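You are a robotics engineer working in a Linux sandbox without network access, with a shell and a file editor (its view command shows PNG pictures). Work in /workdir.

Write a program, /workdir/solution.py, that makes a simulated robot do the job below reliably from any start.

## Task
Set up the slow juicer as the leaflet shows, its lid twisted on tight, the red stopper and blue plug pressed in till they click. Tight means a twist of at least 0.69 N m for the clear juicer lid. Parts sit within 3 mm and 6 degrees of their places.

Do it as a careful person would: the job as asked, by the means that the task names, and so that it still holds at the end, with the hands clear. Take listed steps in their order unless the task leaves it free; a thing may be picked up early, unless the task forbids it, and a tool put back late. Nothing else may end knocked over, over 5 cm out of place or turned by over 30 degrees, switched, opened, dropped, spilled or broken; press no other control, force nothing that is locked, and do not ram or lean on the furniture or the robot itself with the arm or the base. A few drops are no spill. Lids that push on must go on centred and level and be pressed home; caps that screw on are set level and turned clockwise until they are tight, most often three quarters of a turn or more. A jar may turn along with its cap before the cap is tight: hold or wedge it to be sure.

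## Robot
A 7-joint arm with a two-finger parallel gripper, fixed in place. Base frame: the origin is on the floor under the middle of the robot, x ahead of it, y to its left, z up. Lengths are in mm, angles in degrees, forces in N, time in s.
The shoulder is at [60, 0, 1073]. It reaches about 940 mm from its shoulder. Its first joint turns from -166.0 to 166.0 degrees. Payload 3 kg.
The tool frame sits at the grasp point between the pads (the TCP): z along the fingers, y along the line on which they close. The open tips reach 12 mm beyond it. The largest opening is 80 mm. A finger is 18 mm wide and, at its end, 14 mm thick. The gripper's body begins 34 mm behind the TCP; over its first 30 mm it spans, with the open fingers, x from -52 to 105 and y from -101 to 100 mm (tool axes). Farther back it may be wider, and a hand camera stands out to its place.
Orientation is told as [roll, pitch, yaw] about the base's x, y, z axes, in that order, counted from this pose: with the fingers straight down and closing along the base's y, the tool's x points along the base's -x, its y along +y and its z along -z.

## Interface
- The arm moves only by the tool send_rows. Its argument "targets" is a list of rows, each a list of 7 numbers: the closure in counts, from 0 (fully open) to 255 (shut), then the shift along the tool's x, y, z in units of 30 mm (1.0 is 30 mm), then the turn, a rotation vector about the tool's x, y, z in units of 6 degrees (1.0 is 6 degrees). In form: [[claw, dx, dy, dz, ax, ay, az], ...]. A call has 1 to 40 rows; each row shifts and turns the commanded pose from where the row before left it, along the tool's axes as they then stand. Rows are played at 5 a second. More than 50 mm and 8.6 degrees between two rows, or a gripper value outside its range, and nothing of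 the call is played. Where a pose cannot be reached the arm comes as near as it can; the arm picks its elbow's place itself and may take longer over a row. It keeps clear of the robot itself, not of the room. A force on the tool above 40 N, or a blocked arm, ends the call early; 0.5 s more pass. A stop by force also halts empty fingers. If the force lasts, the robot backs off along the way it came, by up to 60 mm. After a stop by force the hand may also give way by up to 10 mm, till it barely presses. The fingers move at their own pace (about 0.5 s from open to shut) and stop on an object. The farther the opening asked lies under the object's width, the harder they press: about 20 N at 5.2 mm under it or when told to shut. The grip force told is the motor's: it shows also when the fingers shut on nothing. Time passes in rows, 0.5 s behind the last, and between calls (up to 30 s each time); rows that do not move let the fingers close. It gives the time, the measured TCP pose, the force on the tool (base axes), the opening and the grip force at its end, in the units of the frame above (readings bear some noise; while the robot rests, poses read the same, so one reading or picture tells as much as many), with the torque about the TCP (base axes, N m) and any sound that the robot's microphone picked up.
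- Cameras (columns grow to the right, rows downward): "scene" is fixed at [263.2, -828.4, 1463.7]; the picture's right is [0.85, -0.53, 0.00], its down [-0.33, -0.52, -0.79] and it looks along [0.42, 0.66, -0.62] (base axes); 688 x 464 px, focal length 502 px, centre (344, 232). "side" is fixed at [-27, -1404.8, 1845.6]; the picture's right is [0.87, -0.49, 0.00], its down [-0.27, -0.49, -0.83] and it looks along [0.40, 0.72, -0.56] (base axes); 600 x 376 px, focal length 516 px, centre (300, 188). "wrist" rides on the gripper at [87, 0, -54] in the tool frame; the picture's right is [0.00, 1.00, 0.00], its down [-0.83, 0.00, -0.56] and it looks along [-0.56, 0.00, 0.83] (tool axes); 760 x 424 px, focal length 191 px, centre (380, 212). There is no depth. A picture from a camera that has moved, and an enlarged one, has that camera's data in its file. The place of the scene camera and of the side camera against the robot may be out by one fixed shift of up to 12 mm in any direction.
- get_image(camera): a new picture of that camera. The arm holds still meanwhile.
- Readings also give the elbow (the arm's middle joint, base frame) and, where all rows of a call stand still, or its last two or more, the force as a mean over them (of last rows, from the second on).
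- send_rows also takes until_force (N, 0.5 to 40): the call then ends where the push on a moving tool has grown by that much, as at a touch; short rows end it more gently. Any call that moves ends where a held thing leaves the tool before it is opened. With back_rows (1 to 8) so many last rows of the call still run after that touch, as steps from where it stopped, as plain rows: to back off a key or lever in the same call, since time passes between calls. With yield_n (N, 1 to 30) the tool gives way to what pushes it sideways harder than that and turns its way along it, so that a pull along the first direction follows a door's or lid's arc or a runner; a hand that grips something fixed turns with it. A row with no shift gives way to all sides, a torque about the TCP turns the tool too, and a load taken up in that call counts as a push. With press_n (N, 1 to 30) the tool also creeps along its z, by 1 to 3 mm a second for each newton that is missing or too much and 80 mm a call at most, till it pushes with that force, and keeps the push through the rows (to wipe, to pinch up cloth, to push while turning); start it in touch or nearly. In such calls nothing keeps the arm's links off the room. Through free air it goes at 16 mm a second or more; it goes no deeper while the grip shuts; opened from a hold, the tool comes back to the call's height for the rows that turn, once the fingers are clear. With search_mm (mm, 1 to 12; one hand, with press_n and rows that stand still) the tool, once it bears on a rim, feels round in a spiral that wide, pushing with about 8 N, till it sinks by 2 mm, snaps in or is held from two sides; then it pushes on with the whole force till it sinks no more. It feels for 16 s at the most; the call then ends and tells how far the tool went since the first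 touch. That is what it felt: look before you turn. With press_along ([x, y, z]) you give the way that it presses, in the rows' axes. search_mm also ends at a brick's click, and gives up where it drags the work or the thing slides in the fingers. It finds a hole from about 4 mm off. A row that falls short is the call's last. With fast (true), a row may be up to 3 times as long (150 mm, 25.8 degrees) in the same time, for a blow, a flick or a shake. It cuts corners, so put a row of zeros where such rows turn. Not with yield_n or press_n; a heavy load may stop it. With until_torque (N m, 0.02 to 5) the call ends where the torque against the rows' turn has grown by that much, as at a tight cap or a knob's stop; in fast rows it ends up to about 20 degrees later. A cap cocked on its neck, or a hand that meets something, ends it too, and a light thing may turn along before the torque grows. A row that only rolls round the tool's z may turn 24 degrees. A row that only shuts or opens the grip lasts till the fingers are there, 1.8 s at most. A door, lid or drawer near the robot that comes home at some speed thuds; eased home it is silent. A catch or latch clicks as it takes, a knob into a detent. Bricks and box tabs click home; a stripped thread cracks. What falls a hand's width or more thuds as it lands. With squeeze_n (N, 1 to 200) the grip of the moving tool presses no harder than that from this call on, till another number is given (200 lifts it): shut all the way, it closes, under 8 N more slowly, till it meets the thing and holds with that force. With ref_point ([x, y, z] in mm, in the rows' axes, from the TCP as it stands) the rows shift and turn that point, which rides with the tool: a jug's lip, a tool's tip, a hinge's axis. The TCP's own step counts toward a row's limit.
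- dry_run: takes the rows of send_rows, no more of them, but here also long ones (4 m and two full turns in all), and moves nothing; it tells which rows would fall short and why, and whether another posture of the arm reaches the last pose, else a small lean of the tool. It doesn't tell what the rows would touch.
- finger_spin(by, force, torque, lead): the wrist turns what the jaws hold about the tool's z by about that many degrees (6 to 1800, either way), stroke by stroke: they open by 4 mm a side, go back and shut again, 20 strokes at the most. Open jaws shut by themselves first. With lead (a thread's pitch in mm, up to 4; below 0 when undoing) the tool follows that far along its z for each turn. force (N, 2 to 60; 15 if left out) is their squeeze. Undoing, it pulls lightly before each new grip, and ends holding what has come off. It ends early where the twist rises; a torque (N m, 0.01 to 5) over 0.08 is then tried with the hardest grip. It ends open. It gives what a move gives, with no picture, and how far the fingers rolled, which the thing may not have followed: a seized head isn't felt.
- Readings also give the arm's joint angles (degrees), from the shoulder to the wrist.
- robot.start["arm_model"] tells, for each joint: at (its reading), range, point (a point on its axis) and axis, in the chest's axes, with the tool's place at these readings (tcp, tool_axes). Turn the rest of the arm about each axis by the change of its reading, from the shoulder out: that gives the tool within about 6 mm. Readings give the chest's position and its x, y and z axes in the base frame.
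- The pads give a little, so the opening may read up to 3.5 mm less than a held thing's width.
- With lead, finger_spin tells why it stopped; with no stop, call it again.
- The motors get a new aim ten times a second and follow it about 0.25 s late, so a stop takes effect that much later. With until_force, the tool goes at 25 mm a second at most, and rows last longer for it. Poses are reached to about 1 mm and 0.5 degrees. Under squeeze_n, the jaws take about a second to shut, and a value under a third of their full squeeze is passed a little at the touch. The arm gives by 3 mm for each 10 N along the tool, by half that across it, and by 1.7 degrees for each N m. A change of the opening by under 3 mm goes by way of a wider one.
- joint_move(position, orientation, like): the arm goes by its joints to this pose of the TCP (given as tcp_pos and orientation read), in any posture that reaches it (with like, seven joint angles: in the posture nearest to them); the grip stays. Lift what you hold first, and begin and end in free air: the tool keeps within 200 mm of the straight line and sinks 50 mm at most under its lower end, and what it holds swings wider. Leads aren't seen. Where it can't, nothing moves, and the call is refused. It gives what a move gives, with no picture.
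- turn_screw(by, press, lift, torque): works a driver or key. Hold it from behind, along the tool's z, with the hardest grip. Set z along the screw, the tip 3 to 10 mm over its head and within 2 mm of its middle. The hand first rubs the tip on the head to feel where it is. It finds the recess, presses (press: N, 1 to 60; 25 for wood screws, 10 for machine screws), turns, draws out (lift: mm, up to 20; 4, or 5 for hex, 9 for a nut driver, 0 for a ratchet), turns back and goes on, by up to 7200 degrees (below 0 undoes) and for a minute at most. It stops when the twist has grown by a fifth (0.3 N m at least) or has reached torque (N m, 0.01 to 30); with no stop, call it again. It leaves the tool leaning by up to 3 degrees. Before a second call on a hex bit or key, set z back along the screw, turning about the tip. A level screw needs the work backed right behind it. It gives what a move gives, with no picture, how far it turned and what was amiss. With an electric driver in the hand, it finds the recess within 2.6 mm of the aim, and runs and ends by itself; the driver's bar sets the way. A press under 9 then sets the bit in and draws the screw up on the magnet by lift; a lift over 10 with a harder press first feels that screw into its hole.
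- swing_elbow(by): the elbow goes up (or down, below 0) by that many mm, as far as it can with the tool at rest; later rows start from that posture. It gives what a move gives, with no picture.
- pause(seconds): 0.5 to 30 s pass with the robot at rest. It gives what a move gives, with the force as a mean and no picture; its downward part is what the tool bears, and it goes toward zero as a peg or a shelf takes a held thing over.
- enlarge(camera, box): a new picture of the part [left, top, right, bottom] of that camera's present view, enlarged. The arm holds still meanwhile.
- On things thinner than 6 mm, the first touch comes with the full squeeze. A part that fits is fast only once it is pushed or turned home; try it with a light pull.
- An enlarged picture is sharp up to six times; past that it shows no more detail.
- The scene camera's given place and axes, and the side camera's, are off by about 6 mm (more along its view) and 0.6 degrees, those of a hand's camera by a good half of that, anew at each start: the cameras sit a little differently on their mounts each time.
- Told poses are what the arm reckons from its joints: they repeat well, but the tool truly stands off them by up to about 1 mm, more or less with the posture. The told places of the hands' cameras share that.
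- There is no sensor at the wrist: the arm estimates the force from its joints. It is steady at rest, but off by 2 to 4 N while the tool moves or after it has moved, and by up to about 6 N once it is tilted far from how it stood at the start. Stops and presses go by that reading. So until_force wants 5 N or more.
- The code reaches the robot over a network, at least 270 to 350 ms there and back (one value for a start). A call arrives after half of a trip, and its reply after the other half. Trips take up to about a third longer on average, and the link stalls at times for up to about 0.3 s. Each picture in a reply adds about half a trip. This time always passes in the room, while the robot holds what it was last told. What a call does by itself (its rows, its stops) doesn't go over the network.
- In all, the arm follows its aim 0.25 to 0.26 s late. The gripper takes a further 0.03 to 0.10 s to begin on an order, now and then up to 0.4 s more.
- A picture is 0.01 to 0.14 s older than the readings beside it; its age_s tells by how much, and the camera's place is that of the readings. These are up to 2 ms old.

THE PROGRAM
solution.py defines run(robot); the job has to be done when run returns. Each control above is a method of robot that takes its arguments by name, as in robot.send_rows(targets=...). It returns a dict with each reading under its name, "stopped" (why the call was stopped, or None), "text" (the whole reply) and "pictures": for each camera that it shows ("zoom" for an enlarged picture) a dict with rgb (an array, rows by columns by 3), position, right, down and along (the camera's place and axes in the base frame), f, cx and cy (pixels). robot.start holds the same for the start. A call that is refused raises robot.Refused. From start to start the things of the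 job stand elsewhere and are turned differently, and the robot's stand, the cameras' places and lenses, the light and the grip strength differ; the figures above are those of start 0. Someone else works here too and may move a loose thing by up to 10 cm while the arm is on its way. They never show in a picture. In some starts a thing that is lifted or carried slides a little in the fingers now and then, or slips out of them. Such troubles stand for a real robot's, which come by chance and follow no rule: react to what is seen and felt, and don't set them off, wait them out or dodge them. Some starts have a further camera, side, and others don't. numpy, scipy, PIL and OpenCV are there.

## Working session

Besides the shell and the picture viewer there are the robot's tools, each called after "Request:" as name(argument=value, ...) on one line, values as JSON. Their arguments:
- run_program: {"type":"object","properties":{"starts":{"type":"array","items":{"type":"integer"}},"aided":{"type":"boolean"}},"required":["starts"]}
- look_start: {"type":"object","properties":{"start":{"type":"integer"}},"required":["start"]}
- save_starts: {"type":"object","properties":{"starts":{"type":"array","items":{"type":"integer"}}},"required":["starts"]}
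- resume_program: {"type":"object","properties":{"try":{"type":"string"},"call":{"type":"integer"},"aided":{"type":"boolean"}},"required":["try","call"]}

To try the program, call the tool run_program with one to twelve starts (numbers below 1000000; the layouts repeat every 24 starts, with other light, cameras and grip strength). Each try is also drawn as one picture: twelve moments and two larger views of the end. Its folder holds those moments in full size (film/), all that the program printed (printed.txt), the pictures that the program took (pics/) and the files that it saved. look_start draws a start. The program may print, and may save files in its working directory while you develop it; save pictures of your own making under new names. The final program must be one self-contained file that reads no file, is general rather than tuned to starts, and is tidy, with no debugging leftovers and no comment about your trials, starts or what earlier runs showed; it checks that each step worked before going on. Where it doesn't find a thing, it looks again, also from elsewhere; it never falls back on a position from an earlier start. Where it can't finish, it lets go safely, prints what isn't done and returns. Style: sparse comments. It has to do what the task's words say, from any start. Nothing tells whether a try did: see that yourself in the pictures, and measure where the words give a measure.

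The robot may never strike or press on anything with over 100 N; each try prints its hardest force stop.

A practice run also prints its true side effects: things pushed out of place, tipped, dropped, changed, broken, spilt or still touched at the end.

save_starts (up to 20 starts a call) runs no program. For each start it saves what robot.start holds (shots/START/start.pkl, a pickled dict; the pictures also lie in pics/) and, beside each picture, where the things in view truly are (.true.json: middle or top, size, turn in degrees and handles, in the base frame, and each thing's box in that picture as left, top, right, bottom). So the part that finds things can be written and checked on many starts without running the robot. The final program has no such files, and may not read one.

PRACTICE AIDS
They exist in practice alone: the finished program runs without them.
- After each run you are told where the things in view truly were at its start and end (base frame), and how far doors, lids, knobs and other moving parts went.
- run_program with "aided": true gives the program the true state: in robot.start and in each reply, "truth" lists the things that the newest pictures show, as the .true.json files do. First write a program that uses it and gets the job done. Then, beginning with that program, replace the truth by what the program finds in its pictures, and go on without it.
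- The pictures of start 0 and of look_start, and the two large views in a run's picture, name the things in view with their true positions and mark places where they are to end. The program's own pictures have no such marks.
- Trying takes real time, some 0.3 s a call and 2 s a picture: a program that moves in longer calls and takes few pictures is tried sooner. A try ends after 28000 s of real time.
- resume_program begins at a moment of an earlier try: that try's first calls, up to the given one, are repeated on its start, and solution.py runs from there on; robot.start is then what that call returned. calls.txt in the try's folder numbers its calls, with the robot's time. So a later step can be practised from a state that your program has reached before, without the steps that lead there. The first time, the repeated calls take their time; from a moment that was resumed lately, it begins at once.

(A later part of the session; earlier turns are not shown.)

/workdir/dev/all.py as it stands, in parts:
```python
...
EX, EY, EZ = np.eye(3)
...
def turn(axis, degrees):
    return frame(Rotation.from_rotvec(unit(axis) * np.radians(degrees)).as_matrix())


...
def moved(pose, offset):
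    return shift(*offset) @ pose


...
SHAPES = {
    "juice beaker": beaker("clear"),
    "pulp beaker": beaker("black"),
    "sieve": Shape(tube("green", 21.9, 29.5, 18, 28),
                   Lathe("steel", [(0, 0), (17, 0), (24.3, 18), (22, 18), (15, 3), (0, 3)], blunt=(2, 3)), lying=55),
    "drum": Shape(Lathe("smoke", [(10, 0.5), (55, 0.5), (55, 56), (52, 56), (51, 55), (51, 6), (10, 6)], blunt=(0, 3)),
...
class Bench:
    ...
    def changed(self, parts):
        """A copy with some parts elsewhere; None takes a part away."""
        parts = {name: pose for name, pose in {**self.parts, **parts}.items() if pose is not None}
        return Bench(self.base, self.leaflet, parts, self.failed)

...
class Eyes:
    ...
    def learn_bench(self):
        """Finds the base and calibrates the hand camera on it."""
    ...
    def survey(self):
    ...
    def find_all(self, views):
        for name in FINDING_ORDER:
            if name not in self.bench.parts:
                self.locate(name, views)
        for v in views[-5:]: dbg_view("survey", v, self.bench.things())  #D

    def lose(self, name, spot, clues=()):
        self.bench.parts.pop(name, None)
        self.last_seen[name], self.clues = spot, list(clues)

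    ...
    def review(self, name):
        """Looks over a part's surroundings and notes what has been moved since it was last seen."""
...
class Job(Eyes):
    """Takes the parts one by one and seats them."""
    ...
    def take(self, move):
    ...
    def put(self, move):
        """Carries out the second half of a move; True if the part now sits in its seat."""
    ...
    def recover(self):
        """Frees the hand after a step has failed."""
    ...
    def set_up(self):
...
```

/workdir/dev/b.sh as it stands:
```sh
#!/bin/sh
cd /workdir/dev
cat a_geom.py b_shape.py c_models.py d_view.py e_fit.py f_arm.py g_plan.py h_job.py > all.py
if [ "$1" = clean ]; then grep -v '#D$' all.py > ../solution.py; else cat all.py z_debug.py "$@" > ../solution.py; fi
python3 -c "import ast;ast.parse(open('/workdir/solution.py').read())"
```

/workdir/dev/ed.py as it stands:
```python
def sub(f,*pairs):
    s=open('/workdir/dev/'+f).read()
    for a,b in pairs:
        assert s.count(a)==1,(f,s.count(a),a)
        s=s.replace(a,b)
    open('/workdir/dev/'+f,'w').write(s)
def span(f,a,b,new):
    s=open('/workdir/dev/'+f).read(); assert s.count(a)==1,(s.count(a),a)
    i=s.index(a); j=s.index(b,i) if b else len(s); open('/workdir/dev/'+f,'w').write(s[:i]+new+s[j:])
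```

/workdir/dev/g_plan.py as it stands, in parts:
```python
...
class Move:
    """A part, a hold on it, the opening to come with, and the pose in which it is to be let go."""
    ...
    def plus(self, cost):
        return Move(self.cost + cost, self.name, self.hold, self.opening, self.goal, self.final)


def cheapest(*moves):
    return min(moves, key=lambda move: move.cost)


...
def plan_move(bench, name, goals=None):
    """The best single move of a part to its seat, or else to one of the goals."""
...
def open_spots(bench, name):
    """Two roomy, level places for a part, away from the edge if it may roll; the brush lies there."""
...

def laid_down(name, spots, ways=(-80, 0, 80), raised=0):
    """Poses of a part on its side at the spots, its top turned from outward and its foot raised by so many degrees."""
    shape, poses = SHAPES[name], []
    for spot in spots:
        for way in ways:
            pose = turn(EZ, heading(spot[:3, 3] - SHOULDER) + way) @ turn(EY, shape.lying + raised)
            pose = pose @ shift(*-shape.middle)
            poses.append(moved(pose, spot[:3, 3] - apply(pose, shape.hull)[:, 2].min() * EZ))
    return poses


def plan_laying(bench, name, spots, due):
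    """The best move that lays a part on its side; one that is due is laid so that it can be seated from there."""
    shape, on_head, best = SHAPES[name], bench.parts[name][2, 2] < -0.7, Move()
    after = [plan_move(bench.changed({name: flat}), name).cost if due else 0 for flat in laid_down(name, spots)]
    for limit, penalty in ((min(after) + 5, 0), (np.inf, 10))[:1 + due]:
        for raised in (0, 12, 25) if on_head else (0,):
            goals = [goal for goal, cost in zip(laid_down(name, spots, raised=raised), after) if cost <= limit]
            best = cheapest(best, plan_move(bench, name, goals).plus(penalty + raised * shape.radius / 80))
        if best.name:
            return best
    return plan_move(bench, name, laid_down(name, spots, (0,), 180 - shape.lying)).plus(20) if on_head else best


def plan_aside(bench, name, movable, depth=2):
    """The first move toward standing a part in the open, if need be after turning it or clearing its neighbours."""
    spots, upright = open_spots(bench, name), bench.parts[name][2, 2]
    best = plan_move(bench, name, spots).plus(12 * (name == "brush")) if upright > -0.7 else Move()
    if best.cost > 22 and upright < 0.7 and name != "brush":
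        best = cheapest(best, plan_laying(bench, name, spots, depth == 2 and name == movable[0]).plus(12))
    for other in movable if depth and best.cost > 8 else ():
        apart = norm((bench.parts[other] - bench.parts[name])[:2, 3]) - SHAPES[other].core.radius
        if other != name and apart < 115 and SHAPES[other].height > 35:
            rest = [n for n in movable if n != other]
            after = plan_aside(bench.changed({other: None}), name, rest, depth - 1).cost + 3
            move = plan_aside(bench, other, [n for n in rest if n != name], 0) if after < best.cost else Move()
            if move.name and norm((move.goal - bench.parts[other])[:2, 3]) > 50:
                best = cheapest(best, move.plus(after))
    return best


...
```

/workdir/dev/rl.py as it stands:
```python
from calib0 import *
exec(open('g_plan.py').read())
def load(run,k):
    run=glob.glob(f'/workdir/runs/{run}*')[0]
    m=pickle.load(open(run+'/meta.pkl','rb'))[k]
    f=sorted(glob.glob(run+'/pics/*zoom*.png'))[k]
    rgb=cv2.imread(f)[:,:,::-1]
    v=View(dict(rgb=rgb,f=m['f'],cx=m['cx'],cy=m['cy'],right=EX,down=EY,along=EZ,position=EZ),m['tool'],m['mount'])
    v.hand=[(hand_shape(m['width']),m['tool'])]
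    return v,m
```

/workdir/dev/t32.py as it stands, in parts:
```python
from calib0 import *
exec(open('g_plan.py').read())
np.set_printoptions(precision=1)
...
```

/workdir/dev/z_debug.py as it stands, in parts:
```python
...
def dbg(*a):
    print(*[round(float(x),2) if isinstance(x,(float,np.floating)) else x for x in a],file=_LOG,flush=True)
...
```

View /workdir/pics/a.png

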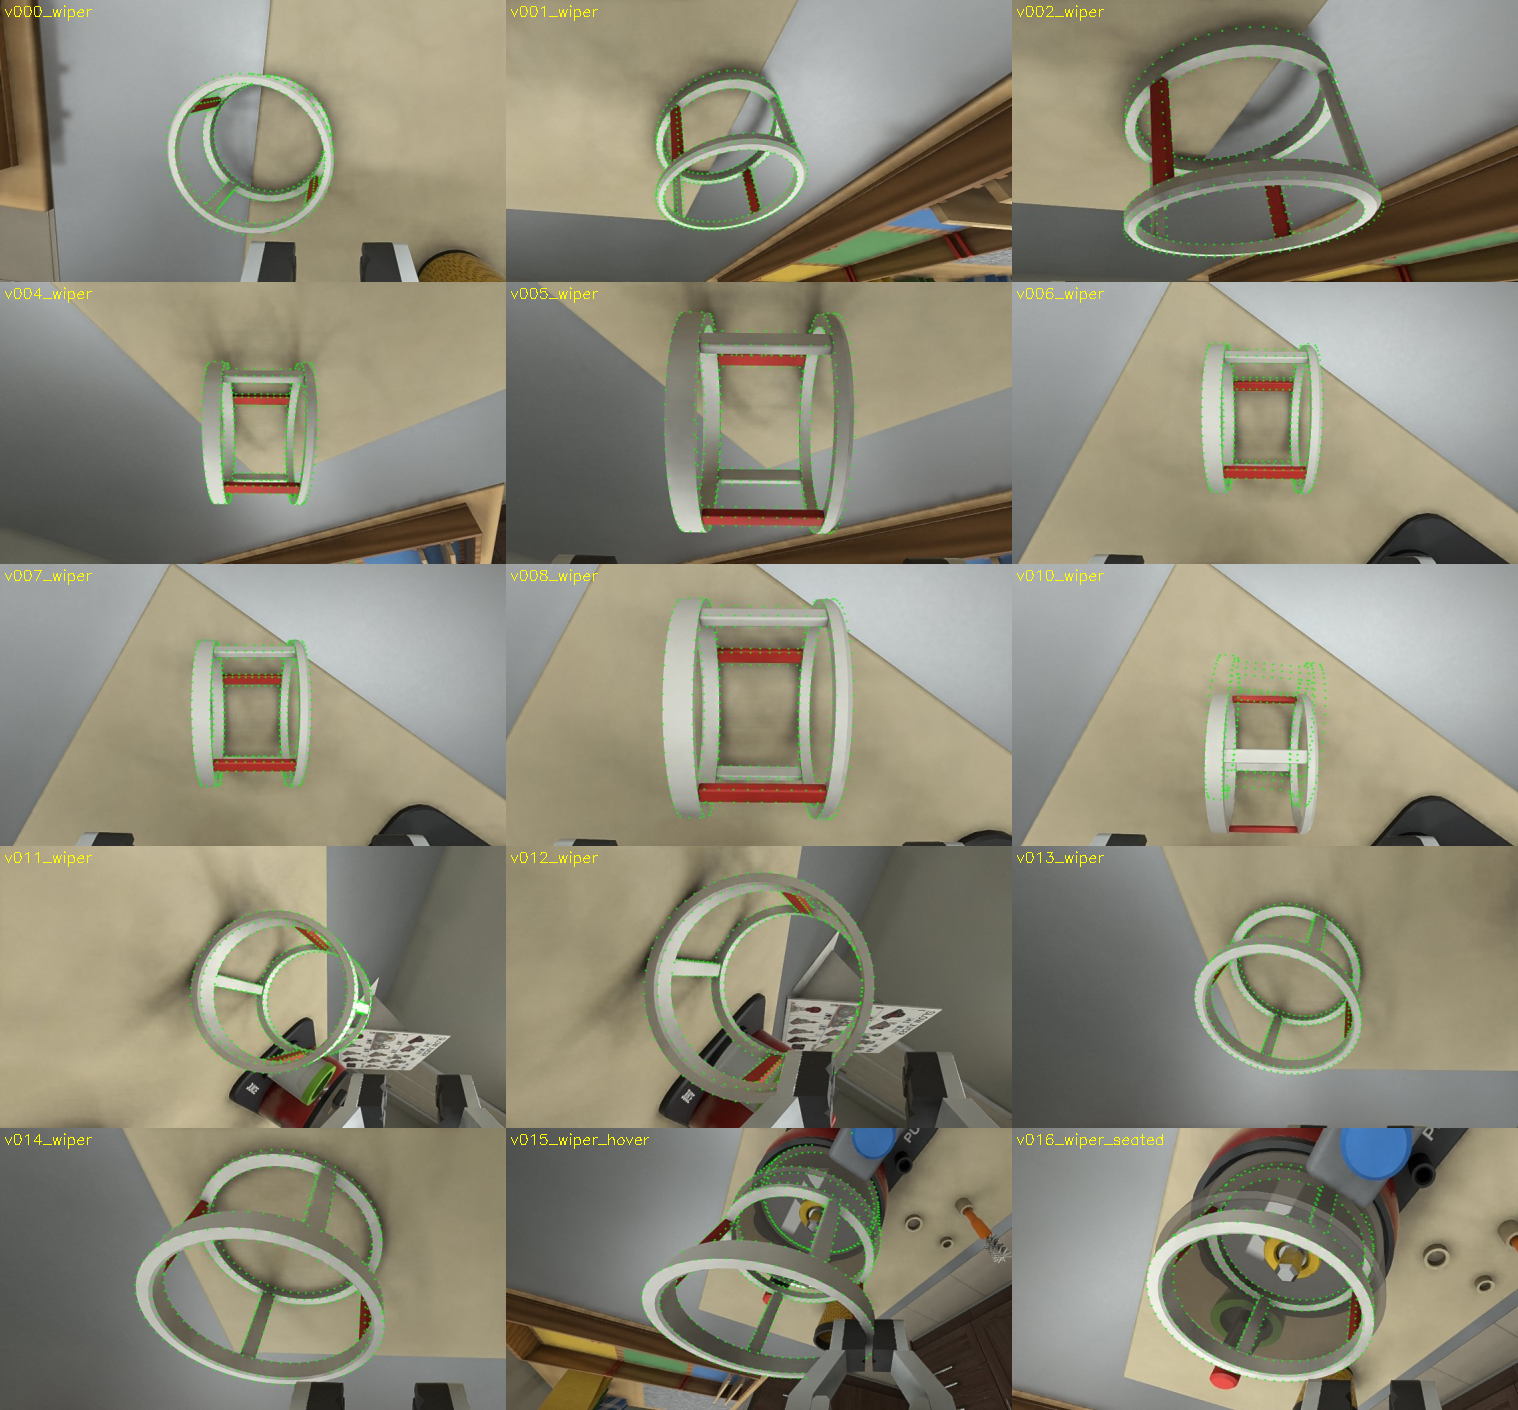

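```bash
cd /workdir/dev && cat > /tmp/e.py <<'EOF'
from ed import *
span('g_plan.py','def plan_laying','def plan_aside','''def cost_from(bench, name, spots):
    """The cost of seating a lying part, or else of standing it up at one of the spots first."""
    cost = plan_move(bench, name).cost
    return cost if cost < np.inf else min(plan_move(bench, name, spots).cost + 20, 80)


def plan_laying(bench, name, spots, due):
    """The best move that lays a part on its side; one that is due is laid so that it can be seated from there."""
    shape, on_head, best = SHAPES[name], bench.parts[name][2, 2] < -0.7, Move()
    after = [cost_from(bench.changed({name: flat}), name, spots) if due else 0 for flat in laid_down(name, spots)]
    for limit, penalty in ((min(after) + 5, 0), (np.inf, 10))[:1 + due]:
        for raised in (0, 12, 25) if on_head else (0,):
            goals = [goal for goal, cost in zip(laid_down(name, spots, raised=raised), after) if cost <= limit]
            best = cheapest(best, plan_move(bench, name, goals).plus(penalty + raised * shape.radius / 80))
        if best.name:
            return best.plus(max(min(after) - 15, 0))
    return plan_move(bench, name, laid_down(name, spots, (0,), 180 - shape.lying)).plus(80) if on_head else best


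''')
EOF
PYTHONPATH=. python3 /tmp/e.py; export OMP_NUM_THREADS=1 OPENBLAS_NUM_THREADS=1; (timeout 570 python3 t47.py stopper,sieve > /tmp/o1.txt 2>&1 &) ; python3 t46.py | tail -9 | cut -c1-200;  timeout 450 python3 t47.py wiper,juice_beaker,strainer,hopper,pusher > /tmp/o2.txt 2>&1; cat /tmp/o1.txt /tmp/o2.txt
```

```text
wiper False 95.2352935057461 13.9
  lean in part 150.0 pick lean 29.8371564470816 drop lean 75.52248781407008 goal tilt 89.99999999999999 [-318.86   14.15   49.74]
wiper False 92.25113999390125 12.1
  lean in part 90.00000000000001 pick lean 20.00000000000001 drop lean 20.00000000000001 goal tilt 89.99999999999999 [-273.43   57.84   49.74]
wiper False 92.24989037107473 12.2
  lean in part 90.00000000000001 pick lean 20.00000000000001 drop lean 20.00000000000001 goal tilt 89.99999999999999 [-273.43   57.84   49.74]
wiper False 92.24989037107473 12.8
  lean in part 90.00000000000001 pick lean 20.00000000000001 drop lean 20.00000000000001 goal tilt 89.99999999999999 [-273.43   57.84   49.74]
[(0, 0.0), (0, 0.0), (10, 0.4), (10, 0.4), (10, 0.4), (10, 0.4), (20, 0.8), (20, 0.8), (20, 0.8), (20, 0.8), (0, 0.9), (0, 0.9), (32, 1.3), (32, 1.3), (32, 1.3), (32, 1.3), (10, 1.3), (10, 1.3), (10, 
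stopper head ['115(37)>0!(10) 101s']
stopper side ['0!(10) 52s', '0!(13) 44s', '90(23)>0!(10) 89s', '90(23)>0!(10) 93s']
wiper head ['90(26)>0!(7) 21s']
wiper side ['90(25)>0!(7) 17s', '0!(6) 1s', '90(25)>0!(7) 17s', '0!(7) 1s']
juice beaker head ['wiper0(30)>99(28)>0!(8) 67s']
juice beaker side ['0!(11) 29s', '0!(11) 8s', '87(22)>0!(14) 60s', '0!(8) 5s']
strainer head ['80(27)>0!(5) 14s']
strainer side ['80(25)>0!(6) 13s', '0!(5) 1s', '80(24)>0!(6) 13s', '0!(6) 3s']
hopper head ['85(38)>0!(3) 30s']
hopper side ['0!(3) 1s', '0!(3) 1s', '0!(6) 1s', '0!(3) 6s']
pusher head ['X 13s']
pusher side ['0(12)>0!(1) 3s', '0!(5) 1s', '0!(10) 2s', '0!(4) 1s']
```

```bash
cd /workdir/dev && pkill -f t47.py; cat /tmp/o1.txt; sed -i 's/def laid_down(name, spots, ways=(-80, 0, 80), raised=0)/def laid_down(name, spots, ways=(-80, 0, 80, 150, -150), raised=0)/' g_plan.py; export OMP_NUM_THREADS=1 OPENBLAS_NUM_THREADS=1; python3 t46.py | tail -9 | cut -c1-200
```

```text
stopper head ['115(37)>0!(10) 101s']
stopper side ['0!(10) 52s', '0!(13) 44s', '90(23)>0!(10) 89s', '90(23)>0!(10) 93s']
87 [(0.78, np.float64(766.1)), (0.78, np.float64(766.1)), (0.98, np.float64(826.1))]
88 [(0.87, np.float64(766.2)), (0.87, np.float64(766.2)), (1.06, np.float64(826.2))]
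wiper False 40.23529350574611 19.4
  lean in part 150.0 pick lean 29.8371564470816 drop lean 75.52248781407008 goal tilt 89.99999999999999 [-318.86   14.15   49.74]
wiper False 28.09788715681411 17.4
  lean in part 90.00000000000001 pick lean 20.00000000000001 drop lean 40.00000000000001 goal tilt 89.99999999999999 [-307.68   71.06   49.74]
wiper True 12.04508724933309 2.8
  lean in part 31.99999999999999 pick lean 66.04984714203204 drop lean 31.9992407155225 goal tilt 0.0014634701402700418 [-0.27 -0.31 86.  ]
[(0, 0.0), (0, 0.0), (10, 0.4), (10, 0.4), (10, 0.4), (10, 0.4), (20, 0.8), (20, 0.8), (20, 0.8), (20, 0.8), (0, 0.9), (0, 0.9), (32, 1.3), (32, 1.3), (32, 1.3), (32, 1.3), (10, 1.3), (10, 1.3), (10, 
```

```bash
cd /workdir/dev && cat > x5.py <<'EOF'
TOPPLE=[("strainer",0),("hopper",0),("auger",0),("sieve",0)]
def run(robot):
    job=Job(robot)
    job.find_all(job.learn_bench()+job.survey())
    for name,head in TOPPLE:
        try:
            for stage in range(1+head):
                if stage: job.review(name)
                spots=open_spots(job.bench.changed({name:job.bench.parts[name]@turn(EX,90)}),name)
                if stage: goals=[moved(s@turn(EX,180),SHAPES[name].height*EZ) for s in spots]
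                else: goals=laid_down(name,spots,(-80,80) if head else (-60,30,120,-150))
                move=plan_move(job.bench,name,goals)
                dbg("TOPPLE",name,stage,move.cost)
                if not move.name: break
                job.take(move); job.put(move)
        except Trouble as t:
            dbg("TOPPLE trouble",t); job.recover()
    for name,_ in TOPPLE:
        if name in job.bench.parts: job.lose(name,job.bench.parts[name][:3,3])
    job.learn_bench=lambda:[]; s=job.survey
    def once():
        job.survey=s; return []
    job.survey=once; job.find_all=lambda v:None
    try:
        job.set_up(); print("set up",job.lid_tight)
    except (Stuck,Trouble) as t: print("stopped",t,job.loose)
EOF
./b.sh x5.py
```

```text
(no output)
```

Request:
run_program(starts=[4,12])

```text
start 4: the program ran to its end; ended at 859 s after 379 calls; force stops 0; side effects: none; picture: runs/046_start4/film.png
truly, at the start (base frame, mm): clear juice beaker middle [211.0, 356.0, 786.0], turned 54.0 degrees; black pulp beaker middle [779.0, -69.0, 779.0], turned -151.0 degrees; green froth sieve middle [535.0, 70.0, 776.0], turned 100.0 degrees; clear juicing drum middle [316.0, 689.0, 790.0], turned -98.0 degrees; yellow shaft seal middle [396.0, 354.0, 768.0], turned -21.0 degrees; white wiper frame middle [131.0, 538.0, 794.0], turned 114.0 degrees; gold strainer basket middle [296.0, 452.0, 800.0], turned 48.0 degrees; brown auger middle [543.0, 191.0, 805.0], turned 30.0 degrees; red hopper middle [851.0, 96.0, 783.0], turned 105.0 degrees; black pusher middle [704.0, 55.0, 801.0], turned -166.0 degrees; orange cleaning brush middle [479.0, 211.0, 818.0], turned -45.0 degrees; clear juicer lid middle [725.0, 233.0, 810.0], turned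 -45.0 degrees; red spout stopper middle [293.0, 349.0, 774.0], turned 76.0 degrees; blue pulp plug middle [472.0, 125.0, 774.0], turned 90.0 degrees; juicer motor base middle [543.0, 373.0, 820.0], turned -45.0 degrees; beige prep board middle [501.0, 331.0, 767.0], turned -45.0 degrees
truly, at the end (base frame, mm): clear juice beaker middle [472.0, 446.0, 799.0], turned 54.0 degrees; black pulp beaker middle [615.0, 302.0, 799.0], turned -151.0 degrees; green froth sieve middle [472.0, 445.0, 824.0], turned -66.0 degrees; clear juicing drum middle [542.0, 374.0, 870.0], turned -46.0 degrees; yellow shaft seal middle [543.0, 373.0, 854.0], turned 168.0 degrees; white wiper frame middle [544.0, 373.0, 880.0], turned -44.0 degrees; gold strainer basket middle [544.0, 373.0, 886.0], turned 91.0 degrees; brown auger middle [543.0, 373.0, 903.0], turned -40.0 degrees; red hopper middle [543.0, 374.0, 991.0], turned -157.0 degrees; black pusher middle [544.0, 374.0, 989.0], turned -65.0 degrees; orange cleaning brush middle [553.0, 287.0, 826.0], turned -65.0 degrees; clear juicer lid middle [543.0, 374.0, 936.0], turned 164.0 degrees; red spout stopper middle [481.0, 436.0, 888.0], turned 136.0 degrees; blue pulp plug middle [603.0, 312.0, 888.0], turned -102.0 degrees; juicer motor base middle [543.0, 373.0, 820.0], turned -45.0 degrees; beige prep board middle [501.0, 331.0, 767.0], turned -45.0 degrees
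set up True

start 12: the program ran to its end; ended at 978 s after 419 calls; force stops 0; side effects: none; picture: runs/046_start12/film.png
truly, at the start (base frame, mm): clear juice beaker middle [337.0, 460.0, 791.0], turned -32.0 degrees; black pulp beaker middle [648.0, 213.0, 791.0], turned -33.0 degrees; green froth sieve middle [582.0, 159.0, 776.0], turned 58.0 degrees; clear juicing drum middle [438.0, 792.0, 788.0], turned 174.0 degrees; yellow shaft seal middle [366.0, 356.0, 764.0], turned -174.0 degrees; white wiper frame middle [222.0, 703.0, 794.0], turned -60.0 degrees; gold strainer basket middle [305.0, 572.0, 800.0], turned -128.0 degrees; brown auger middle [496.0, 260.0, 805.0], turned -152.0 degrees; red hopper middle [911.0, 161.0, 771.0], turned -168.0 degrees; black pusher middle [758.0, -13.0, 789.0], turned -65.0 degrees; orange cleaning brush middle [515.0, 317.0, 818.0], turned -45.0 degrees; clear juicer lid middle [761.0, 339.0, 810.0], turned -45.0 degrees; red spout stopper middle [754.0, 222.0, 774.0], turned -25.0 degrees; blue pulp plug middle [486.0, 416.0, 774.0], turned 112.0 degrees
truly, at the end (base frame, mm): clear juice beaker middle [507.0, 551.0, 799.0], turned 20.0 degrees; black pulp beaker middle [651.0, 408.0, 799.0], turned -83.0 degrees; green froth sieve middle [507.0, 552.0, 824.0], turned -62.0 degrees; clear juicing drum middle [578.0, 480.0, 870.0], turned -44.0 degrees; yellow shaft seal middle [579.0, 479.0, 854.0], turned 17.0 degrees; white wiper frame middle [579.0, 478.0, 880.0], turned -44.0 degrees; gold strainer basket middle [578.0, 479.0, 886.0], turned 113.0 degrees; brown auger middle [579.0, 479.0, 903.0], turned -108.0 degrees; red hopper middle [578.0, 479.0, 991.0], turned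 -159.0 degrees; black pusher middle [578.0, 479.0, 989.0], turned -36.0 degrees; orange cleaning brush middle [589.0, 393.0, 826.0], turned -95.0 degrees; clear juicer lid middle [578.0, 479.0, 936.0], turned -124.0 degrees; red spout stopper middle [515.0, 540.0, 888.0], turned 7.0 degrees; blue pulp plug middle [640.0, 420.0, 888.0], turned 162.0 degrees; juicer motor base middle [579.0, 479.0, 820.0], turned -45.0 degrees; beige prep board middle [536.0, 437.0, 767.0], turned -45.0 degrees
set up True
```

```bash
cd /workdir/dev && for s in 4 12; do sed -n '/TOPPLE/,$p' ../runs/046_start$s/log.txt | grep "TOPPLE\|^MOVE\|^locate\|TROUBLE\|thud" | sed -E 's/ +/ /g' | cut -c1-130; echo; done
```

```text
TOPPLE strainer 0 3.8
TOPPLE hopper 0 2.67
TOPPLE trouble the hopper is not where it was
TOPPLE auger 0 5.44
TOPPLE sieve 0 2.67
locate sieve [None, 0.07, 0.42] d=[-228.3 32.2 15.4] tilt=57.9 yaw=60.4
locate sieve [None, 0.07, 0.71] d=[-229. 33.6 13.9] tilt=54.7 yaw=59.8
locate strainer [None, 0.08, 0.54] d=[-265.9 -127.9 32.6] tilt=79.6 yaw=40.3
locate auger [None, 0.1, 0.44] d=[-246.6 191.9 11.1] tilt=82.5 yaw=-58.8
locate hopper [None, 0.31, 0.36] d=[349.1 13.9 0. ] tilt=0.1 yaw=-90.0
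locate hopper [None, 0.57] d=[350.2 14.2 0.1] tilt=0.4 yaw=0.0
MOVE juice beaker True 2.98 20.0 75 t 234.8
locate hopper [0.32] d=[349.7 14.1 0.1] tilt=0.4 yaw=0.0
MOVE pulp beaker True 1.63 10.0 75 t 277.8
MOVE sieve True 5.62 32.0 77 t 313.8
MOVE drum True 0.87 0.0 22 t 354.1
MOVE stopper True 2.5 10.0 36 t 393.0
MOVE plug True 2.76 10.0 42 t 435.4
MOVE seal True 4.8 0.0 52 t 490.6
MOVE wiper True 2.08 0.0 23.3 t 532.4
MOVE strainer True 7.03 32.0 21.8 t 573.2
MOVE auger True 6.49 45.0 42 t 621.1
MOVE lid True 0.87 0.0 66 t 673.2
MOVE hopper True 0.87 0.0 22 t 743.5
MOVE pusher True 0.91 0.0 44 t 777.5
MOVE brush True 7.22 45.0 30 t 814.6

TOPPLE strainer 0 4.91
TOPPLE hopper 0 4.0
TOPPLE auger 0 5.63
TOPPLE sieve 0 3.91
locate sieve [None, None, 0.67] d=[190.8 -79.7 13.9] tilt=55.0 yaw=-140.7
locate strainer [None, 0.07, 0.68] d=[-213.4 -55.6 32.6] tilt=80.1 yaw=-140.0
locate auger [None, 0.18, 0.45] d=[ 316.5 -142. 24.3] tilt=86.8 yaw=0.9
locate hopper [None, 0.23, 0.63] d=[483.9 -21.9 12.2] tilt=59.1 yaw=-100.0
MOVE juice beaker True 1.89 10.0 75 t 237.7
MOVE pulp beaker True 1.6 10.0 75 t 274.5
MOVE sieve True 7.53 45.0 77 t 317.3
MOVE drum False 15.06 32.0 22 t 374.9
MOVE drum True 0.87 0.0 22 t 417.5
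MOVE stopper True 1.5 0.0 36 t 463.8
MOVE plug True 5.61 20.0 42 t 508.0
MOVE seal False 14.91 32.0 52 t 555.4
MOVE seal True 4.24 0.0 52 t 603.5
MOVE wiper True 1.82 0.0 23.3 t 654.8
MOVE strainer True 5.82 20.0 21.8 t 692.0
MOVE auger True 6.72 60.0 42 t 736.5
MOVE lid True 1.37 10.0 66 t 788.7
MOVE hopper True 3.03 20.0 22 t 857.1
MOVE pusher True 1.0 0.0 44 t 897.4
MOVE brush True 7.25 45.0 30 t 934.6
```

```bash
cd /workdir/dev && sed -i '1s/.*/TOPPLE=[("strainer",1),("hopper",1),("pulp beaker",1),("lid",0)]/' x5.py && ./b.sh x5.py
```

```text
(no output)
```

Request:
run_program(starts=[0,6])

```text
start 0: the program ran to its end; ended at 1206 s after 461 calls; force stops 0; side effects: none; picture: runs/047_start0/film.png
truly, at the start (base frame, mm): clear juice beaker middle [593.0, 52.0, 791.0], turned -90.0 degrees; black pulp beaker middle [660.0, -509.0, 786.0], turned 139.0 degrees; green froth sieve middle [555.0, -488.0, 776.0], turned 4.0 degrees; clear juicing drum middle [818.0, 229.0, 790.0], turned 156.0 degrees; yellow shaft seal middle [634.0, -36.0, 768.0], turned 158.0 degrees; white wiper frame middle [609.0, 342.0, 794.0], turned -111.0 degrees; gold strainer basket middle [572.0, 180.0, 800.0], turned 136.0 degrees; brown auger middle [589.0, -216.0, 805.0], turned -163.0 degrees; red hopper middle [777.0, -459.0, 783.0], turned -60.0 degrees; black pusher middle [598.0, -371.0, 801.0], turned 12.0 degrees; orange cleaning brush middle [588.0, -140.0, 818.0], turned -90.0 degrees; clear juicer lid middle [751.0, -285.0, 810.0], turned -4.0 degrees; red spout stopper middle [502.0, 41.0, 762.0], turned 159.0 degrees; blue pulp plug middle [552.0, -101.0, 774.0], turned 124.0 degrees
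truly, at the end (base frame, mm): clear juice beaker middle [748.0, 32.0, 799.0], turned -50.0 degrees; black pulp beaker middle [749.0, -171.0, 799.0], turned -54.0 degrees; green froth sieve middle [748.0, 32.0, 824.0], turned -86.0 degrees; clear juicing drum middle [748.0, -68.0, 870.0], turned -91.0 degrees; yellow shaft seal middle [748.0, -70.0, 854.0], turned -84.0 degrees; white wiper frame middle [747.0, -69.0, 880.0], turned 89.0 degrees; gold strainer basket middle [748.0, -69.0, 886.0], turned 132.0 degrees; brown auger middle [748.0, -70.0, 903.0], turned -33.0 degrees; red hopper middle [749.0, -70.0, 991.0], turned 35.0 degrees; black pusher middle [749.0, -70.0, 989.0], turned -177.0 degrees; orange cleaning brush middle [694.0, -138.0, 826.0], turned -110.0 degrees; clear juicer lid middle [748.0, -69.0, 936.0], turned -85.0 degrees; red spout stopper middle [749.0, 19.0, 888.0], turned -131.0 degrees; blue pulp plug middle [746.0, -155.0, 888.0], turned -58.0 degrees; juicer motor base middle [748.0, -70.0, 820.0], turned -90.0 degrees; beige prep board middle [688.0, -70.0, 767.0], turned -90.0 degrees
set up True

start 6: the program ran to its end; ended at 1228 s after 443 calls; force stops 0; side effects: none; picture: runs/047_start6/film.png
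truly, at the start (base frame, mm): clear juice beaker middle [286.0, 610.0, 791.0], turned 106.0 degrees; black pulp beaker middle [694.0, -30.0, 791.0], turned 48.0 degrees; green froth sieve middle [917.0, 22.0, 764.0], turned 132.0 degrees; clear juicing drum middle [450.0, 674.0, 790.0], turned 41.0 degrees; yellow shaft seal middle [648.0, 98.0, 768.0], turned -111.0 degrees; white wiper frame middle [204.0, 491.0, 794.0], turned -134.0 degrees; gold strainer basket middle [350.0, 432.0, 800.0], turned -45.0 degrees; brown auger middle [583.0, 161.0, 805.0], turned 153.0 degrees; red hopper middle [882.0, 126.0, 783.0], turned -45.0 degrees; black pusher middle [800.0, 8.0, 801.0], turned 118.0 degrees; orange cleaning brush middle [550.0, 211.0, 818.0], turned -45.0 degrees; clear juicer lid middle [740.0, 177.0, 810.0], turned -47.0 degrees; red spout stopper middle [402.0, 277.0, 774.0], turned 35.0 degrees; blue pulp plug middle [619.0, 232.0, 774.0], turned -155.0 degrees
truly, at the end (base frame, mm): clear juice beaker middle [542.0, 445.0, 799.0], turned -151.0 degrees; black pulp beaker middle [685.0, 302.0, 799.0], turned -71.0 degrees; green froth sieve middle [542.0, 445.0, 824.0], turned 112.0 degrees; clear juicing drum middle [613.0, 374.0, 870.0], turned -44.0 degrees; yellow shaft seal middle [614.0, 373.0, 854.0], turned 81.0 degrees; white wiper frame middle [614.0, 374.0, 880.0], turned 136.0 degrees; gold strainer basket middle [613.0, 373.0, 886.0], turned 42.0 degrees; brown auger middle [614.0, 374.0, 903.0], turned -101.0 degrees; red hopper middle [614.0, 374.0, 991.0], turned 113.0 degrees; black pusher middle [615.0, 373.0, 989.0], turned -41.0 degrees; orange cleaning brush middle [624.0, 287.0, 826.0], turned -95.0 degrees; clear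 juicer lid middle [614.0, 374.0, 936.0], turned 95.0 degrees; red spout stopper middle [551.0, 435.0, 888.0], turned -44.0 degrees; blue pulp plug middle [675.0, 314.0, 888.0], turned -97.0 degrees; juicer motor base middle [614.0, 373.0, 820.0], turned -45.0 degrees; beige prep board middle [571.0, 331.0, 767.0], turned -45.0 degrees
set up True
```

```bash
cd /workdir/dev && for s in 0 6; do sed -n '/TOPPLE/,$p' ../runs/047_start$s/log.txt | grep "TOPPLE\|^MOVE\|^locate\|TROUBLE\|thud" | sed -E 's/ +/ /g' | cut -c1-130; echo; done
```

```text
TOPPLE strainer 0 4.11
TOPPLE strainer 1 12.75
TOPPLE hopper 0 4.18
TOPPLE hopper 1 inf
TOPPLE pulp beaker 0 10.02
TOPPLE pulp beaker 1 inf
TOPPLE lid 0 inf
locate pulp beaker [None, 0.23, 0.63] d=[-227. -10.1 25.6] tilt=85.4 yaw=19.9
locate strainer [None, None, 0.65] d=[-240.6 -101. 76.2] tilt=179.8 yaw=-180.0
locate lid [None, 0.41] d=[213.9 3.3 0. ] tilt=0.2 yaw=-0.0
locate hopper [None, 0.12, 0.55] d=[322.7 -54.4 24.1] tilt=58.8 yaw=-20.1
MOVE pulp beaker False 15.95 60.0 75 t 265.6
MOVE pulp beaker False 16.0 60.0 75 t 326.0
MOVE drum False 19.24 20.0 22 t 385.4
MOVE pulp beaker False 11.22 60.0 75 t 446.2
MOVE juice beaker True 1.89 10.0 75 t 512.6
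MOVE pulp beaker True 1.92 10.0 75 t 546.6
MOVE sieve True 2.52 0.0 77 t 588.7
MOVE drum True 4.16 20.0 22 t 625.2
MOVE stopper True 2.44 10.0 36 t 669.6
MOVE plug True 3.64 20.0 42 t 714.1
MOVE seal True 7.87 10.0 52 t 767.4
MOVE wiper True 1.82 0.0 23.3 t 827.7
MOVE strainer False 26.57 100.0 80 t 868.1
MOVE strainer True 8.64 32.0 21.8 t 920.8
MOVE auger True 1.15 0.0 42 t 973.3
MOVE lid True 0.9 0.0 66 t 1013.1
MOVE hopper True 3.09 20.0 22 t 1081.4
MOVE pusher True 0.9 0.0 44 t 1119.5
MOVE brush True 7.13 45.0 30 t 1164.4

TOPPLE strainer 0 3.79
TOPPLE strainer 1 30.61
TOPPLE hopper 0 3.21
locate hopper [0.07, 0.13, 0.4] d=[-237.3 -11.5 24.3] tilt=59.6 yaw=-20.0
TOPPLE hopper 1 inf
TOPPLE pulp beaker 0 7.55
TOPPLE pulp beaker 1 inf
TOPPLE lid 0 inf
locate pulp beaker [None, 0.19, 0.49] d=[-148.8 -144.5 27.1] tilt=88.2 yaw=-3.2
locate strainer [None, None, 0.62] d=[-240.9 -99.2 76.1] tilt=179.8 yaw=-180.0
locate lid [None, 0.4] d=[228.1 -49.6 -0. ] tilt=0.1 yaw=-0.0
locate hopper [None, 0.11, 0.46] d=[-236.6 -11.6 24.5] tilt=59.8 yaw=-20.0
MOVE juice beaker True 1.89 10.0 75 t 283.0
TROUBLE the juice beaker is not where it was t 320.2
locate juice beaker [None, 0.47] d=[-337.2 -126.6 0. ] tilt=0.3 yaw=-90.0
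MOVE juice beaker True 2.3 10.0 75 t 332.0
MOVE pulp beaker False 16.59 60.0 75 t 394.9
MOVE pulp beaker True 1.46 0.0 75 t 461.4
MOVE sieve True 7.26 32.0 77 t 526.9
MOVE drum True 0.87 0.0 22 t 571.5
MOVE stopper True 2.36 10.0 36 t 639.5
MOVE plug True 13.59 10.0 42 t 689.7
MOVE seal True 4.58 0.0 52 t 770.1
MOVE wiper True 2.21 0.0 23.3 t 831.6
MOVE strainer False 26.12 150.0 80 t 871.2
MOVE strainer True 6.4 32.0 21.8 t 927.6
MOVE auger True 1.42 0.0 42 t 992.1
MOVE lid True 0.87 0.0 66 t 1038.6
MOVE hopper True 3.87 32.0 22 t 1098.7
MOVE pusher True 0.9 0.0 44 t 1145.8
MOVE brush True 7.02 45.0 30 t 1185.1
```

```bash
cd /workdir/dev && sed -n '/MOVE seal/,/MOVE wiper/p' ../runs/043_start97/log.txt | grep -v "travel err\|check" | sed -E 's/ +/ /g; s/ T \[[^]]*\]//; s/; the commanded pose.*//' | cut -c1-170 | tail -62
```

```text
 . 440.5 p [159.1, 512.3, 816.9] F [2.9, -0.2, 0.1] w 32.3 27.6 | 
 . 443.2 p [258.4, 586.9, 933.2] F [2.1, 0.8, 0.7] w 32.3 28.2 | 
 in hand 0.76 0.76 [1.] tool [ 0.2 0.1 -0.6] d=[0.1 0. 0.6] tilt=0.3 yaw=-0.0 
 host 0.3 [0.5] d=[-0.3 0.3 0. ] tilt=0.0 yaw=-0.0
 view v037_seal_hover # 54
 . 446.8 p [258.0, 586.3, 889.5] F [1.7, 0.5, 0.8] w 32.3 27.9 | 
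 . 449.2 p [258.3, 587.6, 878.4] F [1.7, 0.7, 1.6] w 32.3 27.5 | 
 set in d=[-0.6 0. 11.2] tilt=0.2 yaw=-0.0
 . 450.4 p [258.3, 587.4, 878.6] F [2.6, -0.2, 2.2] w 42.2 0.1 | mean force: [2.37, 0.11, 2.0]
 . 452.1 p [252.7, 591.5, 923.3] F [1.1, 0.6, -0.1] w 42.2 0.1 | 
 seated seal 0.71 [0.8] d=[-0.5 -0.4 4.3] tilt=9.1 yaw=-0.3
 view v038_seal_seated # 55
 . 456.9 p [188.4, 514.9, 1091.7] F [1.4, 2.3, 2.7] w 42.2 0.1 | 
 seated again seal [1.5 1.3] d=[0.7 0.2 6.1] tilt=16.2 yaw=1.0
 view v039_seal_again # 56
 . 460.9 p [260.3, 585.6, 917.3] F [1.3, 0.1, 1.6] w 21.4 0.1 | 
 . 463.3 p [260.3, 584.9, 881.7] F [3.2, 2.0, 1.6] w 21.4 0.1 | 
 . 466.2 p [260.8, 584.2, 878.7] F [2.9, 2.5, 1.4] w 21.4 0.1 | stopped in row 10: the force on the tool changed by as much as was asked
 . 468.8 p [260.1, 585.1, 877.2] F [2.5, 1.5, 1.5] w 21.4 0.0 | stopped in row 9: the force on the tool changed by as much as was asked
 press seal 5.2
 . 470.4 p [260.4, 584.9, 916.5] F [1.3, 1.3, -0.8] w 21.4 0.2 | 
 seated seal 1.27 [0.7] d=[ 0.1 -0.3 3.6] tilt=9.4 yaw=0.3
 view v040_seal_seated # 57
 . 473.4 p [190.2, 513.7, 1091.5] F [1.4, 1.8, -1.1] w 21.4 0.0 | 
 seated again seal [1.5 1.3] d=[ 0.7 -0.1 4.2] tilt=9.7 yaw=0.2
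 view v041_seal_again # 58
 . 476.0 p [189.3, 514.8, 1092.6] F [1.3, 0.9, -1.8] w 21.4 0.0 | 
MOVE seal True 9.04 10.0 42 t 476.0
 . 484.4 p [261.6, 585.1, 957.2] F [2.0, -0.7, 0.5] w 42.2 0.0 | 
 confirm seal [1.5] [0.8] d=[-0.8 -0.6 -0.1] tilt=0.3 yaw=0.0
 view v042_seal # 60
 . 487.6 p [261.1, 585.1, 916.4] F [2.5, 0.4, 1.8] w 42.2 0.2 | 
 confirm seal [1.5 1.5] [0.8 0.8] d=[0.3 0. 0.2] tilt=0.1 yaw=0.0
 view v043_seal # 61
 . 489.3 p [261.3, 585.4, 906.9] F [0.6, 0.0, 0.7] w 42.2 0.0 | 
 . 491.4 p [260.3, 586.1, 871.7] F [2.2, 0.3, 0.3] w 42.2 0.1 | 
 grasp err d=[0. 0.3 0.4] tilt=0.1 yaw=0.1
 . 493.1 p [260.6, 586.0, 871.9] F [2.8, 0.3, 0.6] w 32.7 27.8 | mean force: [2.92, 0.25, 0.55]
 . 494.5 p [260.0, 585.9, 906.7] F [1.8, -0.7, -0.7] w 32.7 28.1 | 
 . 498.7 p [261.8, 585.9, 932.4] F [1.4, 2.4, -0.7] w 32.7 27.8 | 
 in hand 0.75 0.76 [1.] tool [ 0. -0. 0.5] d=[-0. 0. -0.5] tilt=0.5 yaw=0.0 
 host 0.23 [0.6] d=[-0. -0.1 0. ] tilt=0.0 yaw=-0.0
 view v044_seal_hover # 62
 . 502.3 p [261.8, 584.7, 889.5] F [0.5, -0.3, 1.3] w 32.7 27.6 | 
 . 504.5 p [262.1, 585.7, 880.8] F [-0.4, -2.1, -0.4] w 32.7 28.3 | 
 set in d=[ 0.5 0.5 12.9] tilt=0.4 yaw=-0.3
 . 505.7 p [261.8, 585.7, 879.8] F [-0.7, -1.8, -0.3] w 41.6 0.0 | mean force: [-0.78, -1.96, -0.24]
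 . 507.3 p [268.3, 585.4, 924.7] F [0.3, 0.4, -0.3] w 41.6 0.1 | 
 seated seal 1.29 [0.7] d=[-0. -0.5 3.9] tilt=9.0 yaw=0.0
 view v045_seal_seated # 63
 . 513.1 p [189.4, 514.9, 1091.7] F [0.2, 2.0, 0.7] w 41.6 0.0 | 
 seated again seal [1.5 1.4] d=[ 0.3 -0.9 4.1] tilt=9.2 yaw=0.0
 view v046_seal_again # 64
 . 516.7 p [259.8, 585.6, 916.9] F [2.6, 0.7, 0.3] w 20.8 0.0 | 
 . 519.0 p [260.5, 585.8, 881.6] F [2.4, 0.1, 0.7] w 20.8 0.0 | 
 . 523.2 p [260.6, 586.4, 871.8] F [0.5, 0.9, 6.8] w 20.8 0.1 | 
 press seal -0.2
 . 525.0 p [260.3, 584.6, 913.5] F [2.2, 1.1, 1.0] w 20.8 0.1 | 
 seated seal 1.36 [0.7] d=[0. 0.1 0.6] tilt=0.4 yaw=-0.0
 view v047_seal_seated # 65
 . 530.0 p [-81.4, 737.6, 1092.8] F [0.3, 1.0, -0.2] w 20.8 0.1 | 
MOVE wiper True 1.82 0.0 23.3 t 530.0
```

```bash
cd /workdir/dev && ./b.sh clean && awk 'length>120{print FILENAME":"FNR": "length": "$0}' ../solution.py; python3 lint.py | head -5; ./b.sh
```

```text
outlines 204 unused {'step', 'eye'}
outlines 240 unused {'step', 'eye'}
skin 243 unused {'step'}
attrs never read set()
undefined set()
```

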